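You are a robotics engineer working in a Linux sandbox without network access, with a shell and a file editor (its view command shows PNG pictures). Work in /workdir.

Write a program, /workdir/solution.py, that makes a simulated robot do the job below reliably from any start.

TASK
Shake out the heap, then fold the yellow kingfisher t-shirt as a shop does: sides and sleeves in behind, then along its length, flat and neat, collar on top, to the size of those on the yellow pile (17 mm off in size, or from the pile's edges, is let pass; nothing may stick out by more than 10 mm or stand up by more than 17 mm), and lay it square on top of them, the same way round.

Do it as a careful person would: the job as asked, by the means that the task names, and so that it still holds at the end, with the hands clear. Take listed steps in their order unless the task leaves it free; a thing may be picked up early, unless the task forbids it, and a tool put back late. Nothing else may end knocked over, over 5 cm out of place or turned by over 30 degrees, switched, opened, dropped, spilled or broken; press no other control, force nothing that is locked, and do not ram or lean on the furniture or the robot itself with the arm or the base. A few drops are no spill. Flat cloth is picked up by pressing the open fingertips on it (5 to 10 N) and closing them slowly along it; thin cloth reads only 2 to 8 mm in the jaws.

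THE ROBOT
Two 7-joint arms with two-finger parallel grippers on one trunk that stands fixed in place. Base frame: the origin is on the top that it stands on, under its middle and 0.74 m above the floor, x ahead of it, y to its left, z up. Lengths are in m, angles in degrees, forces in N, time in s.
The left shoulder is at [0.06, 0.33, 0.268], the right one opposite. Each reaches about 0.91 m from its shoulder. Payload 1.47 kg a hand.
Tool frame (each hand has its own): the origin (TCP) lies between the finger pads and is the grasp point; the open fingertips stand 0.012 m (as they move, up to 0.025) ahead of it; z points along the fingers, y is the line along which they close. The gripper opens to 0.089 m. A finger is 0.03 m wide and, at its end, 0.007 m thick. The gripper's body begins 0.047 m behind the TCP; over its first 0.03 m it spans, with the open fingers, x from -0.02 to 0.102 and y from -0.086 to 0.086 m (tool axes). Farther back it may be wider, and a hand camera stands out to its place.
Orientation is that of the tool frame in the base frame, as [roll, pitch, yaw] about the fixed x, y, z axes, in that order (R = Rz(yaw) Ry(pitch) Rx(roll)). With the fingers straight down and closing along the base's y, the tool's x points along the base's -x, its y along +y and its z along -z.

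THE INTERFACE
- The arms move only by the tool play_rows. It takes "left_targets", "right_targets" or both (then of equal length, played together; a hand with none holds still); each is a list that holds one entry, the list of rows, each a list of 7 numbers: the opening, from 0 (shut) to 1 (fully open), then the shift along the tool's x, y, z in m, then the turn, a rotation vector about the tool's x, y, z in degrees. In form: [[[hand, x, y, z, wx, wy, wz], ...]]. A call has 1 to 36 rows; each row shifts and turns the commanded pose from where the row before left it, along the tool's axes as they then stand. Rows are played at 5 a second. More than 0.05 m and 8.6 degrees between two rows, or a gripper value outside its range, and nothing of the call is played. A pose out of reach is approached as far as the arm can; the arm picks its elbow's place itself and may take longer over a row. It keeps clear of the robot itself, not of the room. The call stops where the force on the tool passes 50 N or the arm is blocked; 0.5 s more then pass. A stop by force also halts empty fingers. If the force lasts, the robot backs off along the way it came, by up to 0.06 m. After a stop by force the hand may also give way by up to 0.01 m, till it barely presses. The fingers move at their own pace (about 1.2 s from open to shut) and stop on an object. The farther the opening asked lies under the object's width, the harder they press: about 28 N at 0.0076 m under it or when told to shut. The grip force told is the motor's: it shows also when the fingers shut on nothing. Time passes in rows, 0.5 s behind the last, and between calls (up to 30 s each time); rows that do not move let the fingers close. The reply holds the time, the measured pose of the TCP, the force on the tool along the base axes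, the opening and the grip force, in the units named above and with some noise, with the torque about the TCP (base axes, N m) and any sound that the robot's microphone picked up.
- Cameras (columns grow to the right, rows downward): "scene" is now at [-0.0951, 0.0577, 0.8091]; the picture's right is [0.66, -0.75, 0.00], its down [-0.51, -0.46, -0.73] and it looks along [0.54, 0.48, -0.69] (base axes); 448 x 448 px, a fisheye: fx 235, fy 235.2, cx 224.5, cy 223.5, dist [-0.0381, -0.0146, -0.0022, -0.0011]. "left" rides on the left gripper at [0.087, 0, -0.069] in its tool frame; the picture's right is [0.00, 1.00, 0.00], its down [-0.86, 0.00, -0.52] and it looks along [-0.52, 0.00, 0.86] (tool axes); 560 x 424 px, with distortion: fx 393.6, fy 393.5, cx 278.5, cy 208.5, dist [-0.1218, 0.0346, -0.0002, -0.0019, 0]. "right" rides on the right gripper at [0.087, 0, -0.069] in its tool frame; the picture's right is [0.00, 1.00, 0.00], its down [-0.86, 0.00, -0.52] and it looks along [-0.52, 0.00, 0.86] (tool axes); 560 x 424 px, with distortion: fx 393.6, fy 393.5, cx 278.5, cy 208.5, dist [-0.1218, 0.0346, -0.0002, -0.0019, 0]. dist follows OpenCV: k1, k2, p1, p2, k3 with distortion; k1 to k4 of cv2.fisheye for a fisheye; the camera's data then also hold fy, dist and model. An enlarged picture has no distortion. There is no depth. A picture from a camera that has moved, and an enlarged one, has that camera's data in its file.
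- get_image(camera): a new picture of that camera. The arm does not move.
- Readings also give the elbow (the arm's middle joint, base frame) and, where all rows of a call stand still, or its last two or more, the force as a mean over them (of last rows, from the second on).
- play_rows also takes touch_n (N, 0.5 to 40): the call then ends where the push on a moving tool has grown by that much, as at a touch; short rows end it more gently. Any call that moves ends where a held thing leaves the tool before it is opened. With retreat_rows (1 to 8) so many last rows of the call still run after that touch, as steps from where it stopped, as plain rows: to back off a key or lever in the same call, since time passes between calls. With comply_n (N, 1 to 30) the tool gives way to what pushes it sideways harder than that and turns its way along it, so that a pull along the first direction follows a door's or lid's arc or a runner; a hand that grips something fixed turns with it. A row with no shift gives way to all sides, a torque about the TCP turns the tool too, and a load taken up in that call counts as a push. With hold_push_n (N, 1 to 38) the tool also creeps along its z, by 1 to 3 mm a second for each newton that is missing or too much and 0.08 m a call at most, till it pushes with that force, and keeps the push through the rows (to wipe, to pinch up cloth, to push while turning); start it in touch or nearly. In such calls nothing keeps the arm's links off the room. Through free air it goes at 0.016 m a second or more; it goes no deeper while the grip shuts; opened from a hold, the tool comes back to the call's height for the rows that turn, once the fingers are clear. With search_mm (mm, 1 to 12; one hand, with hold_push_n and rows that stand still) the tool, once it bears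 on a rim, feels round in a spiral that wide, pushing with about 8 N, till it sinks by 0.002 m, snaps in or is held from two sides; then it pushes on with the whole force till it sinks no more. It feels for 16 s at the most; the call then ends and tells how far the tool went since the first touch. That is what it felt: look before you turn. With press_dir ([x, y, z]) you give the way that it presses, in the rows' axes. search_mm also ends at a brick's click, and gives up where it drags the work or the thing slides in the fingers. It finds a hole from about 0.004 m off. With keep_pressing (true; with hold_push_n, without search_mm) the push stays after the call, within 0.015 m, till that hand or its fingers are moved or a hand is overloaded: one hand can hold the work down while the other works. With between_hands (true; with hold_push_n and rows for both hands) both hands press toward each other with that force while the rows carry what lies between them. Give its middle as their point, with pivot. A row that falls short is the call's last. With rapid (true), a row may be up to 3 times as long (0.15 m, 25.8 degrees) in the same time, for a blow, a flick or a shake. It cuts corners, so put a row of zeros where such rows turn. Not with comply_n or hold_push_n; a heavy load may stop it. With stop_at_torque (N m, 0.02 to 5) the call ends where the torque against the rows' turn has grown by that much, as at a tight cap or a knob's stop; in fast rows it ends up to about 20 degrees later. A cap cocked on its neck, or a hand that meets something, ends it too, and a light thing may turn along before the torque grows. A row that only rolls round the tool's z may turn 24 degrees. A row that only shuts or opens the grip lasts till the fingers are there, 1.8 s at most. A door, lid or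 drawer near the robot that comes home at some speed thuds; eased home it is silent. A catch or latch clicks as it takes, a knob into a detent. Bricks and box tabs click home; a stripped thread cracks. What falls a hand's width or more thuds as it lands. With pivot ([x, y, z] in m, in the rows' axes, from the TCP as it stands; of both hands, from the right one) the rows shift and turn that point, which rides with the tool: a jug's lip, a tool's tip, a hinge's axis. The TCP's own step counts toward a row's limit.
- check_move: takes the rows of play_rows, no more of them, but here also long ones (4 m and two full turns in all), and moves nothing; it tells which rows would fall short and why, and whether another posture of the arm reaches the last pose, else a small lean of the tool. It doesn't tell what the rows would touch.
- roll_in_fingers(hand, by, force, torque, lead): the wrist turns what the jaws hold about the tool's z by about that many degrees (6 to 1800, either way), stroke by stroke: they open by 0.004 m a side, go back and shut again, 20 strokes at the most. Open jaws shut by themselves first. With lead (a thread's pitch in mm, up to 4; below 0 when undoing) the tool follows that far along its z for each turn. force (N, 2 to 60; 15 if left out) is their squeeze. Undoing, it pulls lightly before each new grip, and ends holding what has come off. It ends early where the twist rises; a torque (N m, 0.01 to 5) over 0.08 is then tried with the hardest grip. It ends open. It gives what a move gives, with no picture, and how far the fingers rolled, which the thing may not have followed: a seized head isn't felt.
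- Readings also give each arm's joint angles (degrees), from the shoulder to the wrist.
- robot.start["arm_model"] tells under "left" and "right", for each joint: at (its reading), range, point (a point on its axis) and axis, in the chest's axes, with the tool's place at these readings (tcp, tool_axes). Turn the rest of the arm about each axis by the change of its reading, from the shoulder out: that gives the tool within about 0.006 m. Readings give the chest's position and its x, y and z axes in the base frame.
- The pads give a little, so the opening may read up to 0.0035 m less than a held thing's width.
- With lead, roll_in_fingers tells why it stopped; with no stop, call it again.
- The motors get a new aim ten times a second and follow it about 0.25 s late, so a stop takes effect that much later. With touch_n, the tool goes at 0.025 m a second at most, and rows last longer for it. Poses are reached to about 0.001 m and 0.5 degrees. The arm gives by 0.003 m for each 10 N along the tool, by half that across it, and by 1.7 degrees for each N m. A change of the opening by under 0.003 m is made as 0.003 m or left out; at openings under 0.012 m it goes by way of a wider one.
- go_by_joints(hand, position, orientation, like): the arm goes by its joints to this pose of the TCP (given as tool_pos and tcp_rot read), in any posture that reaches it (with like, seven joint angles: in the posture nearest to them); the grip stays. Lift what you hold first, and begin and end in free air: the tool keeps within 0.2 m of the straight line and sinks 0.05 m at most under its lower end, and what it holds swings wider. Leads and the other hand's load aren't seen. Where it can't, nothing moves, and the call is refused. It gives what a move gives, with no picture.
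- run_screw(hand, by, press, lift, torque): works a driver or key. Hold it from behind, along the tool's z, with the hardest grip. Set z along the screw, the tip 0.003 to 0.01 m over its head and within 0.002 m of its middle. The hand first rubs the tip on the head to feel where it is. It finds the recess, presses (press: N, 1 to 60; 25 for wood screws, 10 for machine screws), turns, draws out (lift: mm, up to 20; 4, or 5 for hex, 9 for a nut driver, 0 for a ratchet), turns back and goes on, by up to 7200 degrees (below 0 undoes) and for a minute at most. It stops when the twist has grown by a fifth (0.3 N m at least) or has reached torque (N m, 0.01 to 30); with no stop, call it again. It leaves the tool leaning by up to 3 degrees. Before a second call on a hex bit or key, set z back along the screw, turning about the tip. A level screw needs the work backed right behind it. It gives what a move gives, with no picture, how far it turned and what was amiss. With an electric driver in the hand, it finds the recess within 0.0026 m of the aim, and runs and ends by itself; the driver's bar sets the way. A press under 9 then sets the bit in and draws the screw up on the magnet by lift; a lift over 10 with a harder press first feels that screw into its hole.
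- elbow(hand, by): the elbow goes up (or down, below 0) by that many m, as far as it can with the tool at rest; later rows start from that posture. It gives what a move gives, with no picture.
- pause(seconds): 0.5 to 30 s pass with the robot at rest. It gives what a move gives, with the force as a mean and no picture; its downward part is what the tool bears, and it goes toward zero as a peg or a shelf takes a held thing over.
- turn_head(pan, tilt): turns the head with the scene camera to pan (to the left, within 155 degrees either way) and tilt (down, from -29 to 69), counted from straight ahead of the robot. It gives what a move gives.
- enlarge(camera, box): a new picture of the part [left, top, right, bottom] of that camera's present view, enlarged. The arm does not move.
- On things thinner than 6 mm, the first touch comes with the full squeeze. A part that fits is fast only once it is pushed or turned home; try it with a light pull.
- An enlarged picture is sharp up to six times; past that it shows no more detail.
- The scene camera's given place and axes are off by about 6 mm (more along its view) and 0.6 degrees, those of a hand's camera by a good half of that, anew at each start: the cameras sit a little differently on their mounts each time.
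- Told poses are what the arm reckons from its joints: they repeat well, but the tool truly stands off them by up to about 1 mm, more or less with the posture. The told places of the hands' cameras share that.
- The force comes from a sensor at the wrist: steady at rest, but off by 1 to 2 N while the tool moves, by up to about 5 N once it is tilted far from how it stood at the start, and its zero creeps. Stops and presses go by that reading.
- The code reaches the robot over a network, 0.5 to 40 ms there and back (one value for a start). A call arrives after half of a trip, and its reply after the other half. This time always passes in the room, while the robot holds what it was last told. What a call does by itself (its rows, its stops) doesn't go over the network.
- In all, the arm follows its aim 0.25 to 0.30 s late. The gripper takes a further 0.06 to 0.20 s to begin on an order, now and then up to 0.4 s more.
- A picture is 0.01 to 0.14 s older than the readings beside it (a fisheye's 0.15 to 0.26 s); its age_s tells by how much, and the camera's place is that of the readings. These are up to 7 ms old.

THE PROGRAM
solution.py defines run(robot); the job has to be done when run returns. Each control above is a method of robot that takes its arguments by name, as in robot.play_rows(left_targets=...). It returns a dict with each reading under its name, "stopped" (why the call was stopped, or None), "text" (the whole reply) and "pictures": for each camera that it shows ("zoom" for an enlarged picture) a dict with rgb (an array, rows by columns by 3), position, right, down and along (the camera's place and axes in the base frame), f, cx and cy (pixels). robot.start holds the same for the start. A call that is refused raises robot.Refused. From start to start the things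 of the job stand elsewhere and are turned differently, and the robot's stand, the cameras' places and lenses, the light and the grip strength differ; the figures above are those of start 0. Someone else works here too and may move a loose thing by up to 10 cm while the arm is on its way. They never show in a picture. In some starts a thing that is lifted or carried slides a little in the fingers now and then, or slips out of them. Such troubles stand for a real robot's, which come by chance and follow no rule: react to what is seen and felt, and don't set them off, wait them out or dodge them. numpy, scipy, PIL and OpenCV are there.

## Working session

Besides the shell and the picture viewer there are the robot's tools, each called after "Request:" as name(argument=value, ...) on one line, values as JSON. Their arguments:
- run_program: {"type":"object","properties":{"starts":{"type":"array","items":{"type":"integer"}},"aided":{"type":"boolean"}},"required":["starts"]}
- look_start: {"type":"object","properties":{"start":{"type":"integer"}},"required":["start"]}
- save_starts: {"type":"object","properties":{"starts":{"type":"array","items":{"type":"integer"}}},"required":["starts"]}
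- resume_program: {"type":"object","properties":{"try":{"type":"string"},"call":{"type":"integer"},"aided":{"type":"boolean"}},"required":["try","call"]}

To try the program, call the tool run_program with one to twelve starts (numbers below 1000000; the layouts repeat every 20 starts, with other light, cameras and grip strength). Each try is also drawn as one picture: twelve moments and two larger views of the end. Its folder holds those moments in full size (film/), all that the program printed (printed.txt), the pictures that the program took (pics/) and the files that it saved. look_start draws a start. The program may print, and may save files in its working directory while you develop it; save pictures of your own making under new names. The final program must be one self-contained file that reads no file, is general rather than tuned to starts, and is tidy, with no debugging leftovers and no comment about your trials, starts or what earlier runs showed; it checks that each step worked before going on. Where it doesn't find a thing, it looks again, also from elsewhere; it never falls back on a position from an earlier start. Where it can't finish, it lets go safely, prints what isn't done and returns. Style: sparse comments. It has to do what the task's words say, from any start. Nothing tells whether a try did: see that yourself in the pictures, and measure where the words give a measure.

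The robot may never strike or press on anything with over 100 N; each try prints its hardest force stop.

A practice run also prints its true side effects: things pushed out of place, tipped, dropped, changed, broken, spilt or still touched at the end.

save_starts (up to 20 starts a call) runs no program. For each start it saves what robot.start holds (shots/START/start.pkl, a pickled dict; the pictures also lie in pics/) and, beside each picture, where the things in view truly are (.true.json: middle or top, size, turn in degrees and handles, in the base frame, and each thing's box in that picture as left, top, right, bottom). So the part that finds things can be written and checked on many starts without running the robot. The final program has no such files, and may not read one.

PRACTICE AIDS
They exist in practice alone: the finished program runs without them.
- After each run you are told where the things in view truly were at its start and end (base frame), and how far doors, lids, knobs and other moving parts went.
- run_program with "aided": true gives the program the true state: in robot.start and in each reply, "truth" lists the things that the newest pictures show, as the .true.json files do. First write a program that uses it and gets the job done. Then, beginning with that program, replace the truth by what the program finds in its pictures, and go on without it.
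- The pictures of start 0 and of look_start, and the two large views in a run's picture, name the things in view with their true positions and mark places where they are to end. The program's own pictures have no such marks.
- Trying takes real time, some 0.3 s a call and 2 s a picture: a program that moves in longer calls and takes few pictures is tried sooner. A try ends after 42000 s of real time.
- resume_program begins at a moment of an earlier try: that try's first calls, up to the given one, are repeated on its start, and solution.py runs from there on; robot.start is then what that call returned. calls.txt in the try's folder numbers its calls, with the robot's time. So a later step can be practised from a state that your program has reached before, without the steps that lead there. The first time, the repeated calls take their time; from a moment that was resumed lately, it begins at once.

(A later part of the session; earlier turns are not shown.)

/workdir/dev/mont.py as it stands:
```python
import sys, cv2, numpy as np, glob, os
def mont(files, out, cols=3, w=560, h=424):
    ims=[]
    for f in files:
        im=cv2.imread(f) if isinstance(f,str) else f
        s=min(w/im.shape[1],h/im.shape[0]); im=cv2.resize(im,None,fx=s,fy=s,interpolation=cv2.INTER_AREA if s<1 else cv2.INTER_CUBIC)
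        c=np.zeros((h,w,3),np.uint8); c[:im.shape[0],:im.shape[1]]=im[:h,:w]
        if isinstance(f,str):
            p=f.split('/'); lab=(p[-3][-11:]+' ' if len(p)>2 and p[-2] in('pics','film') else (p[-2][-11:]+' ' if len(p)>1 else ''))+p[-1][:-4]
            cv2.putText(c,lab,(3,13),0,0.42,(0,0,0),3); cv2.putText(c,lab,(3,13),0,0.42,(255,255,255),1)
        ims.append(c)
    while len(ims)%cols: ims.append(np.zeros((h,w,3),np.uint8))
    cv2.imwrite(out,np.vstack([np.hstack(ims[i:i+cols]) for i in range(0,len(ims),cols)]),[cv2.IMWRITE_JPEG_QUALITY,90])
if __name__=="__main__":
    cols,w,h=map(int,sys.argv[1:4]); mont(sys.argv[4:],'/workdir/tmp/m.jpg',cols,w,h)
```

View /workdir/tmp/m.jpg

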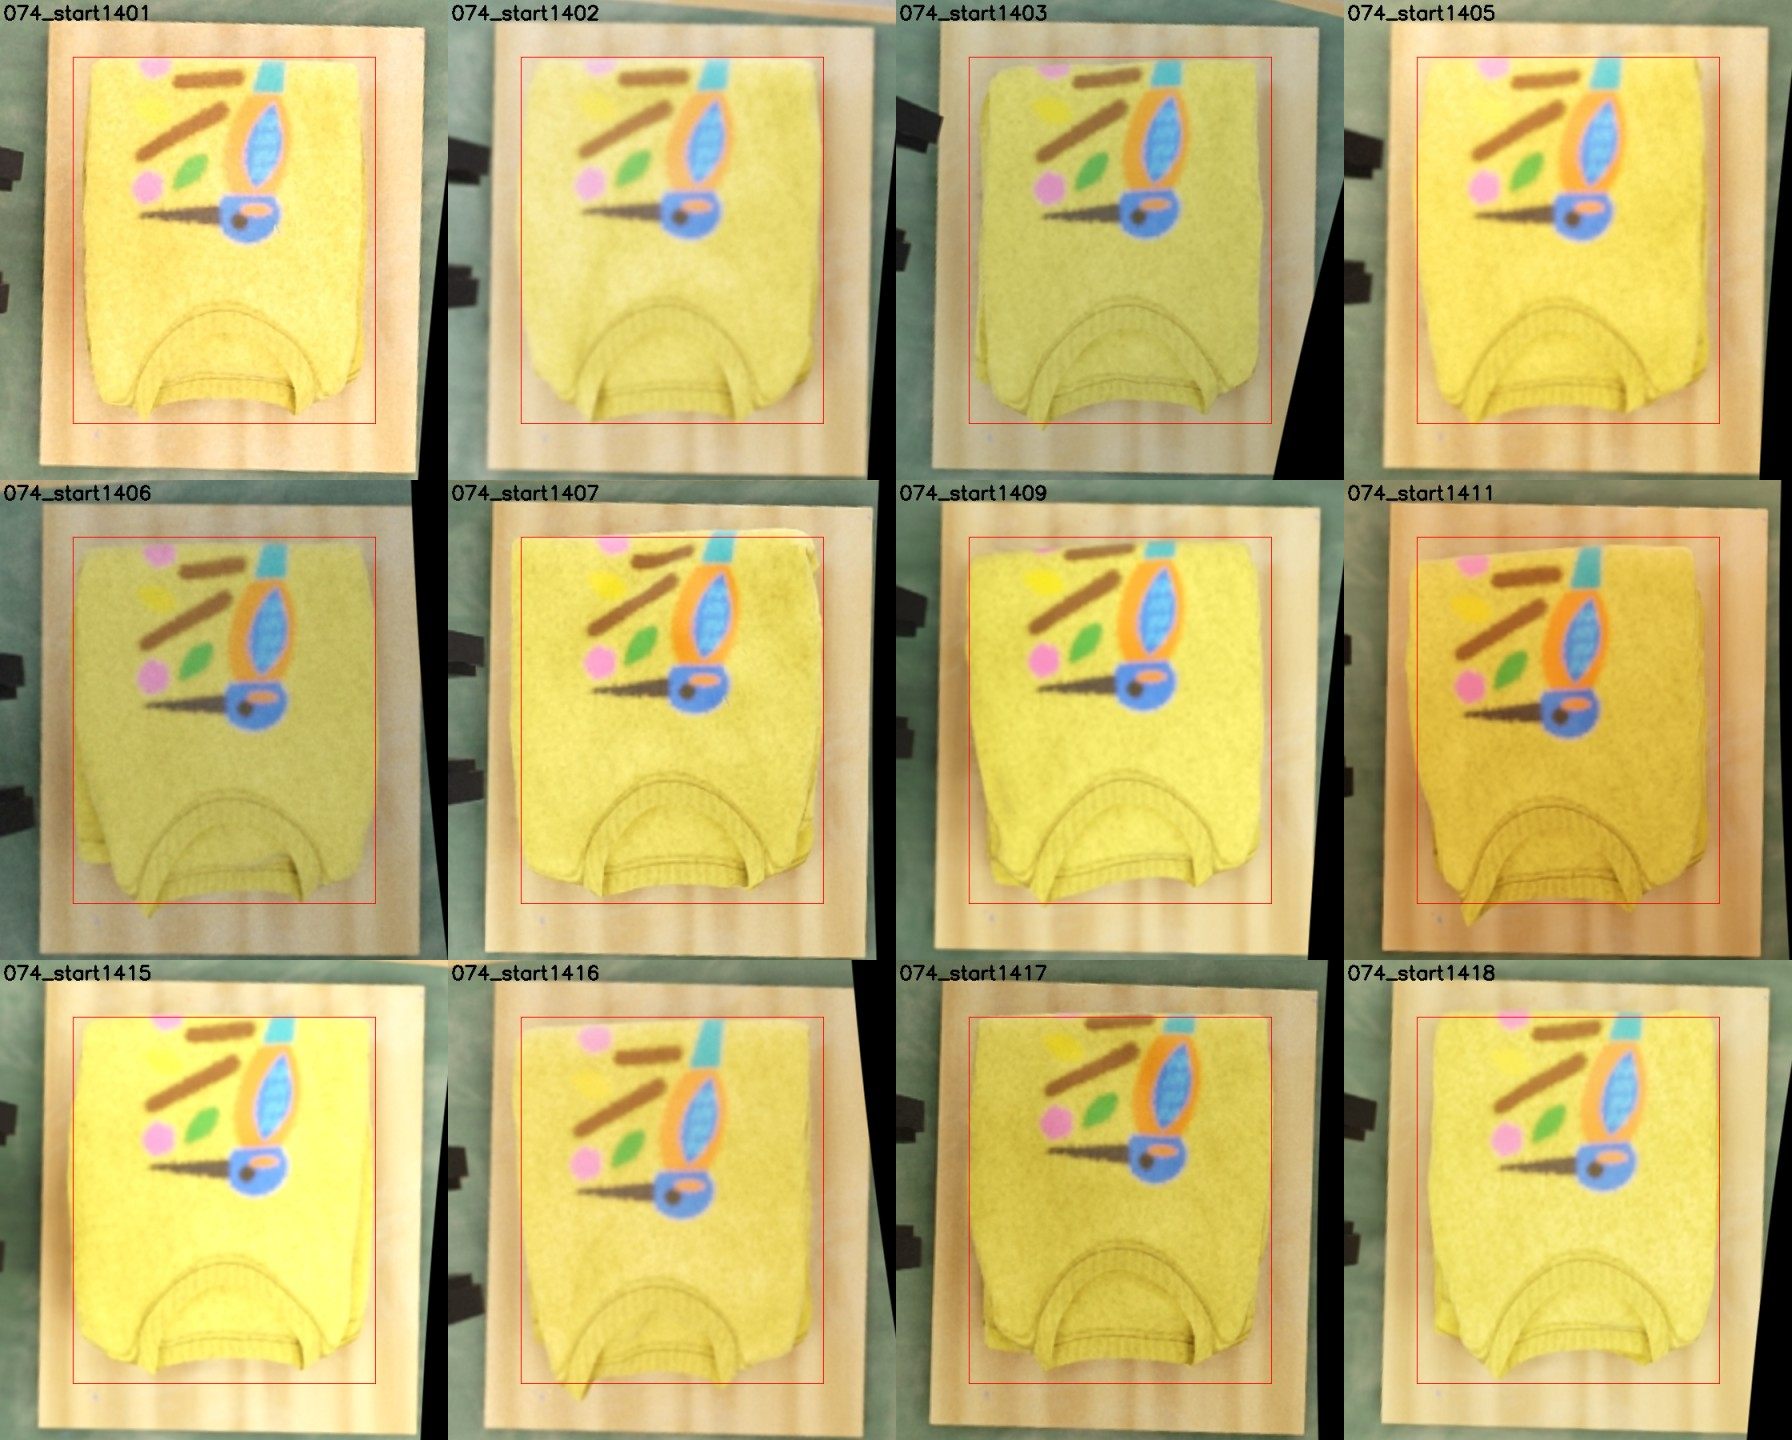

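```bash
cd /workdir && cmp solution.py tmp/final_074.py && echo same && wc -l solution.py && grep -nE "open\(|imwrite|imread|pickle|truth|np\.save|np\.load" solution.py; ls runs | tail -14; cat tmp/ev.py
```

```text
same
1334 solution.py
073_start1316
073_start1319
074_start1401
074_start1402
074_start1403
074_start1405
074_start1406
074_start1407
074_start1409
074_start1411
074_start1415
074_start1416
074_start1417
074_start1418
import sys,os,glob,json,pickle,cv2,numpy as np,types; sys.path.insert(0,'/workdir/dev')
import mont
from mock import pic
m=types.ModuleType('x'); exec(open('/workdir/tmp/final_074.py').read(),m.__dict__)
PILES=((0.368, 0.393, -4.0),(0.341, 0.427, 6.0),(0.366, 0.402, 5.0),(0.34, 0.417, 14.0),(0.34, 0.399, -6.0),(0.339, 0.43, 5.0),(0.358, 0.394, -4.0),(0.362, 0.412, 0.0),(0.351, 0.397, -3.0),(0.334, 0.427, 6.0),(0.334, 0.391, -6.0),(0.334, 0.404, -1.0),(0.358, 0.388, -2.0),(0.338, 0.424, 4.0),(0.337, 0.412, -9.0),(0.354, 0.395, 5.0),(0.35, 0.413, -7.0),(0.337, 0.408, 1.0),(0.335, 0.392, 7.0),(0.339, 0.413, 1.0))
def num(s): return int(os.path.basename(s).split('_')[0])
def pics(run): return sorted(glob.glob('/workdir/runs/%s/pics/*.png'%run),key=num)
def name(f): n=f[:-4].split('_')[-1]; return {'zoom':'scene'}.get(n,n)
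def fixes(run):
    c='/workdir/runs/%s/fix.pkl'%run
    if not os.path.exists(c):
        fs=[f for f in pics(run) if num(f)>0]; i=[k for k,f in enumerate(fs) if f.endswith('zoom.png')][0]
        pickle.dump(m.calibrate([m.Cam(pic(f),name(f),0.0887) for f in fs[i:i+6]]),open(c,'wb'))
    return pickle.load(open(c,'rb'))
def cam(run,f,op=0.0887):
    if isinstance(f,int): f=[g for g in pics(run) if num(g)==f][0]
    return m.Cam(pic(f),name(f),op).corrected(fixes(run)[name(f)])
def pile(run):
    p=PILES[int(run.split('start')[1])%20]; return m.Frame(p[:2],p[2])
def plan(c,z,box=(40,620,200,800)):
    rgb,_=m.plan_view(c,c.rgb,z); return np.ascontiguousarray(rgb[box[0]:box[1],box[2]:box[3],::-1].astype(np.uint8)[::-1,::-1])
if __name__=='__main__':
    ims=[]
    for run in sys.argv[1:]:
        run=run.replace('runs/','').strip('/'); f=pile(run)
        tops=[s for s in pics(run) if s.endswith('left.png') and json.load(open(s[:-3]+'json'))['along'][2]<-0.97 and abs(json.load(open(s[:-3]+'json'))['position'][1]-f.origin[1])<0.03]
        z=0.068; c=cam(run,tops[-1])
        o=[o for o in m.folded_outlines(c,z) if np.linalg.norm(o.mean(0)-f.origin)<0.1][0]
        uv=f.of(o); w=[round(1000*(m.edge_at(uv,1,u)-m.edge_at(uv,-1,u))) for u in (-0.075,-0.04,0,0.04,0.09)]
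        print(run,'pic',num(tops[-1]),'u %4.0f %4.0f v %4.0f %4.0f W %3.0f L %3.0f %s'%(*(1000*np.r_[uv[:,0].min(),uv[:,0].max(),uv[:,1].min(),uv[:,1].max(),np.ptp(uv[:,1]),np.ptp(uv[:,0])]),w),open('/workdir/runs/%s/printed.txt'%run).read().strip())
        u,v=np.meshgrid(np.arange(0.15,-0.15,-0.0005),np.arange(0.14,-0.14,-0.0005),indexing='ij')
        pts=np.dstack([f.origin+u[...,None]*f.U+v[...,None]*f.V,np.full(u.shape,z)])
        im=np.ascontiguousarray(cv2.remap(c.rgb,c.project(pts).astype(np.float32),None,cv2.INTER_LINEAR)[:,:,::-1])
        cv2.rectangle(im,(280-189,300-229),(280+189,300+229),(0,0,255),1); cv2.putText(im,run,(4,24),0,0.8,(0,0,0),2)
        ims.append(im)
    mont.mont(ims,'/workdir/tmp/m.jpg',3 if len(ims)<=6 else 4,448,480)
```

Request:
run_program(starts=[1500,1504,1508,1510,1512,1513,1514,1519])

```text
start 1500: the program ran to its end; ended at 394 s after 210 calls; force stops 0; side effects: none; picture: runs/075_start1500/film.png
truly, at the start (base frame, m): yellow kingfisher t-shirt middle [0.281, 0.093, 0.032], its own corners (two of the hem, then the upper outer ends) [[0.285, 0.014, 0.001], [0.276, 0.086, 0.001], [0.379, 0.142, 0.001], [0.204, 0.038, 0.001]], the middle of its top edge [0.303, 0.177, 0.005], 21% lying open; folded yellow t-shirt middle [0.368, 0.393, 0.043], turned 86.0 degrees; folded yellow t-shirt middle [0.358, 0.394, 0.022], turned 84.0 degrees; shirt ware board middle [0.363, 0.389, 0.006], turned 85.0 degrees
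truly, at the end (base frame, m): yellow kingfisher t-shirt middle [0.383, 0.399, 0.065], its own corners (two of the hem, then the upper outer ends) [[0.3, 0.391, 0.058], [0.291, 0.431, 0.067], [0.399, 0.364, 0.067], [0.391, 0.434, 0.073]], the middle of its top edge [0.258, 0.409, 0.055], 28% lying open; folded yellow t-shirt middle [0.368, 0.393, 0.043], turned 86.0 degrees; folded yellow t-shirt middle [0.358, 0.394, 0.022], turned 84.0 degrees; shirt ware board middle [0.363, 0.389, 0.006], turned 85.0 degrees

start 1504: the program ran to its end; ended at 437 s after 231 calls; force stops 0; side effects: none; picture: runs/075_start1504/film.png
truly, at the start (base frame, m): yellow kingfisher t-shirt middle [0.299, 0.087, 0.032], its own corners (two of the hem, then the upper outer ends) [[0.295, 0.166, 0.001], [0.304, 0.094, 0.001], [0.201, 0.038, 0.001], [0.376, 0.142, 0.001]], the middle of its top edge [0.277, 0.003, 0.005], 20% lying open; folded yellow t-shirt middle [0.34, 0.399, 0.043], turned 84.0 degrees; folded yellow t-shirt middle [0.33, 0.401, 0.022], turned 82.0 degrees; shirt ware board middle [0.334, 0.395, 0.006], turned 83.0 degrees
truly, at the end (base frame, m): yellow kingfisher t-shirt middle [0.354, 0.395, 0.064], its own corners (two of the hem, then the upper outer ends) [[0.269, 0.396, 0.065], [0.249, 0.441, 0.062], [0.357, 0.342, 0.062], [0.365, 0.447, 0.069]], the middle of its top edge [0.237, 0.41, 0.055], 27% lying open; folded yellow t-shirt middle [0.34, 0.399, 0.043], turned 84.0 degrees; folded yellow t-shirt middle [0.33, 0.401, 0.022], turned 82.0 degrees; shirt ware board middle [0.334, 0.395, 0.006], turned 83.0 degrees

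start 1508: the program ran to its end; ended at 392 s after 210 calls; force stops 0; side effects: none; picture: runs/075_start1508/film.png
truly, at the start (base frame, m): yellow kingfisher t-shirt middle [0.281, 0.093, 0.032], its own corners (two of the hem, then the upper outer ends) [[0.285, 0.014, 0.001], [0.276, 0.086, 0.001], [0.379, 0.142, 0.001], [0.204, 0.038, 0.001]], the middle of its top edge [0.303, 0.177, 0.005], 21% lying open; folded yellow t-shirt middle [0.351, 0.397, 0.043], turned 87.0 degrees; folded yellow t-shirt middle [0.341, 0.397, 0.022], turned 84.0 degrees; shirt ware board middle [0.345, 0.393, 0.006], turned 86.0 degrees
truly, at the end (base frame, m): yellow kingfisher t-shirt middle [0.366, 0.396, 0.065], its own corners (two of the hem, then the upper outer ends) [[0.273, 0.39, 0.064], [0.275, 0.424, 0.065], [0.378, 0.35, 0.062], [0.356, 0.442, 0.069]], the middle of its top edge [0.248, 0.404, 0.055], 27% lying open; folded yellow t-shirt middle [0.351, 0.397, 0.043], turned 87.0 degrees; folded yellow t-shirt middle [0.341, 0.397, 0.022], turned 84.0 degrees; shirt ware board middle [0.345, 0.393, 0.006], turned 86.0 degrees

start 1510: the program ran to its end; ended at 419 s after 223 calls; force stops 0; side effects: none; picture: runs/075_start1510/film.png
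truly, at the start (base frame, m): yellow kingfisher t-shirt middle [0.299, 0.087, 0.032], its own corners (two of the hem, then the upper outer ends) [[0.295, 0.166, 0.001], [0.304, 0.094, 0.001], [0.201, 0.038, 0.001], [0.376, 0.142, 0.001]], the middle of its top edge [0.277, 0.003, 0.005], 20% lying open; folded yellow t-shirt middle [0.334, 0.391, 0.043], turned 84.0 degrees; folded yellow t-shirt middle [0.324, 0.394, 0.022], turned 82.0 degrees; shirt ware board middle [0.328, 0.387, 0.006], turned 83.0 degrees
truly, at the end (base frame, m): yellow kingfisher t-shirt middle [0.35, 0.388, 0.065], its own corners (two of the hem, then the upper outer ends) [[0.254, 0.399, 0.064], [0.257, 0.429, 0.064], [0.382, 0.363, 0.062], [0.339, 0.438, 0.075]], the middle of its top edge [0.229, 0.405, 0.056], 27% lying open; folded yellow t-shirt middle [0.334, 0.391, 0.043], turned 84.0 degrees; folded yellow t-shirt middle [0.324, 0.394, 0.022], turned 82.0 degrees; shirt ware board middle [0.328, 0.387, 0.006], turned 83.0 degrees

start 1512: the program ran to its end; ended at 428 s after 231 calls; force stops 0; side effects: none; picture: runs/075_start1512/film.png
truly, at the start (base frame, m): yellow kingfisher t-shirt middle [0.299, 0.087, 0.032], its own corners (two of the hem, then the upper outer ends) [[0.295, 0.166, 0.001], [0.304, 0.094, 0.001], [0.201, 0.038, 0.001], [0.376, 0.142, 0.001]], the middle of its top edge [0.277, 0.003, 0.005], 20% lying open; folded yellow t-shirt middle [0.358, 0.388, 0.043], turned 88.0 degrees; folded yellow t-shirt middle [0.348, 0.387, 0.022], turned 85.0 degrees; shirt ware board middle [0.353, 0.384, 0.006], turned 87.0 degrees
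truly, at the end (base frame, m): yellow kingfisher t-shirt middle [0.376, 0.386, 0.064], its own corners (two of the hem, then the upper outer ends) [[0.269, 0.372, 0.058], [0.277, 0.426, 0.06], [0.379, 0.369, 0.059], [0.376, 0.456, 0.068]], the middle of its top edge [0.255, 0.366, 0.064], 28% lying open; folded yellow t-shirt middle [0.358, 0.388, 0.043], turned 88.0 degrees; folded yellow t-shirt middle [0.348, 0.387, 0.022], turned 85.0 degrees; shirt ware board middle [0.353, 0.384, 0.006], turned 87.0 degrees

start 1513: the program ran to its end; ended at 436 s after 227 calls; force stops 0; side effects: none; picture: runs/075_start1513/film.png
truly, at the start (base frame, m): yellow kingfisher t-shirt middle [0.299, 0.087, 0.032], its own corners (two of the hem, then the upper outer ends) [[0.295, 0.166, 0.001], [0.304, 0.094, 0.001], [0.201, 0.038, 0.001], [0.376, 0.142, 0.001]], the middle of its top edge [0.277, 0.003, 0.005], 20% lying open; folded yellow t-shirt middle [0.338, 0.424, 0.043], turned 94.0 degrees; folded yellow t-shirt middle [0.326, 0.417, 0.022], turned 91.0 degrees; shirt ware board middle [0.333, 0.419, 0.006], turned 93.0 degrees
truly, at the end (base frame, m): yellow kingfisher t-shirt middle [0.356, 0.427, 0.064], its own corners (two of the hem, then the upper outer ends) [[0.262, 0.404, 0.059], [0.252, 0.453, 0.064], [0.379, 0.379, 0.063], [0.338, 0.488, 0.07]], the middle of its top edge [0.232, 0.425, 0.055], 27% lying open; folded yellow t-shirt middle [0.338, 0.424, 0.043], turned 94.0 degrees; folded yellow t-shirt middle [0.326, 0.418, 0.022], turned 91.0 degrees; shirt ware board middle [0.333, 0.419, 0.006], turned 93.0 degrees

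start 1514: the program ran to its end; ended at 385 s after 210 calls; force stops 0; side effects: none; picture: runs/075_start1514/film.png
truly, at the start (base frame, m): yellow kingfisher t-shirt middle [0.281, 0.093, 0.032], its own corners (two of the hem, then the upper outer ends) [[0.285, 0.014, 0.001], [0.276, 0.086, 0.001], [0.379, 0.142, 0.001], [0.204, 0.038, 0.001]], the middle of its top edge [0.303, 0.177, 0.005], 21% lying open; folded yellow t-shirt middle [0.337, 0.412, 0.043], turned 81.0 degrees; folded yellow t-shirt middle [0.327, 0.415, 0.022], turned 78.0 degrees; shirt ware board middle [0.331, 0.408, 0.006], turned 79.0 degrees
truly, at the end (base frame, m): yellow kingfisher t-shirt middle [0.355, 0.411, 0.064], its own corners (two of the hem, then the upper outer ends) [[0.262, 0.415, 0.06], [0.251, 0.466, 0.061], [0.366, 0.364, 0.063], [0.361, 0.471, 0.069]], the middle of its top edge [0.233, 0.427, 0.055], 27% lying open; folded yellow t-shirt middle [0.337, 0.412, 0.043], turned 81.0 degrees; folded yellow t-shirt middle [0.327, 0.415, 0.022], turned 78.0 degrees; shirt ware board middle [0.331, 0.408, 0.006], turned 79.0 degrees

start 1519: the program ran to its end; ended at 407 s after 223 calls; force stops 0; side effects: none; picture: runs/075_start1519/film.png
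truly, at the start (base frame, m): yellow kingfisher t-shirt middle [0.281, 0.093, 0.032], its own corners (two of the hem, then the upper outer ends) [[0.285, 0.014, 0.001], [0.276, 0.086, 0.001], [0.379, 0.142, 0.001], [0.204, 0.038, 0.001]], the middle of its top edge [0.303, 0.177, 0.005], 21% lying open; folded yellow t-shirt middle [0.339, 0.413, 0.043], turned 91.0 degrees; folded yellow t-shirt middle [0.329, 0.409, 0.022], turned 88.0 degrees; shirt ware board middle [0.334, 0.408, 0.006], turned 89.0 degrees
truly, at the end (base frame, m): yellow kingfisher t-shirt middle [0.355, 0.415, 0.064], its own corners (two of the hem, then the upper outer ends) [[0.267, 0.407, 0.065], [0.254, 0.44, 0.062], [0.382, 0.361, 0.063], [0.329, 0.476, 0.07]], the middle of its top edge [0.233, 0.415, 0.055], 27% lying open; folded yellow t-shirt middle [0.339, 0.413, 0.043], turned 91.0 degrees; folded yellow t-shirt middle [0.329, 0.409, 0.022], turned 88.0 degrees; shirt ware board middle [0.334, 0.408, 0.006], turned 89.0 degrees
```

```bash
cd /workdir && python3 tmp/ev.py runs/074_* && cp tmp/m.jpg tmp/m074.jpg && python3 tmp/ev.py runs/075_* && cp tmp/m.jpg tmp/m075.jpg; grep -ilE "thud|slip|left the tool|leaves the tool" runs/07[45]_*/calls.txt; ls runs/075_start1500; head -5 runs/075_start1500/calls.txt
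```

```text
074_start1401 pic 255 u -113  114 v  -90   89 W 178 L 227 [171, 174, 177, 177, 170] 
074_start1402 pic 246 u -114  112 v  -94   98 W 192 L 226 [176, 184, 189, 189, 180] 
074_start1403 pic 243 u -118  113 v  -89   92 W 181 L 231 [177, 176, 177, 174, 170] 
074_start1405 pic 260 u -116  117 v  -89   98 W 187 L 233 [173, 177, 182, 184, 174] 
074_start1406 pic 247 u -124  111 v  -97   97 W 194 L 235 [181, 190, 192, 192, 182] 
074_start1407 pic 265 u -110  119 v  -94  102 W 196 L 229 [183, 188, 196, 194, 191] 
074_start1409 pic 261 u -116  113 v  -90   97 W 187 L 228 [171, 175, 184, 185, 182] 
074_start1411 pic 248 u -128  109 v  -87  103 W 190 L 237 [171, 178, 185, 187, 178] 
074_start1415 pic 260 u -110  116 v  -94   99 W 192 L 226 [180, 187, 191, 189, 181] 
074_start1416 pic 247 u -126  114 v  -88  101 W 189 L 240 [176, 178, 183, 185, 185] 
074_start1417 pic 260 u -107  115 v  -96   96 W 192 L 222 [169, 177, 190, 190, 185] 
074_start1418 pic 261 u -113  120 v  -97   89 W 186 L 233 [171, 177, 184, 183, 178] 
075_start1500 pic 245 u -121  116 v  -89  104 W 193 L 238 [181, 183, 190, 191, 185] 
075_start1504 pic 265 u -120  115 v  -99   91 W 191 L 235 [174, 182, 186, 190, 179] 
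075_start1508 pic 242 u -117  114 v  -93   91 W 184 L 231 [174, 179, 182, 183, 180] 
075_start1510 pic 255 u -109  113 v  -96   96 W 192 L 222 [175, 184, 191, 188, 178] 
075_start1512 pic 263 u -113  118 v  -99   94 W 193 L 231 [182, 184, 191, 191, 184] 
075_start1513 pic 261 u -113  115 v  -93   94 W 187 L 228 [176, 181, 184, 185, 182] 
075_start1514 pic 242 u -117  116 v  -92   97 W 189 L 233 [180, 182, 186, 187, 178] 
075_start1519 pic 254 u -114  103 v  -91   95 W 187 L 217 [176, 175, 183, 185, 178] 
calls.txt
film
film.png
fix.pkl
pics
printed.txt
solution.py
1 1.3 s turn_head
2 4.3 s go_by_joints
3 7.3 s go_by_joints
4 7.3 s get_image
5 7.4 s enlarge
```

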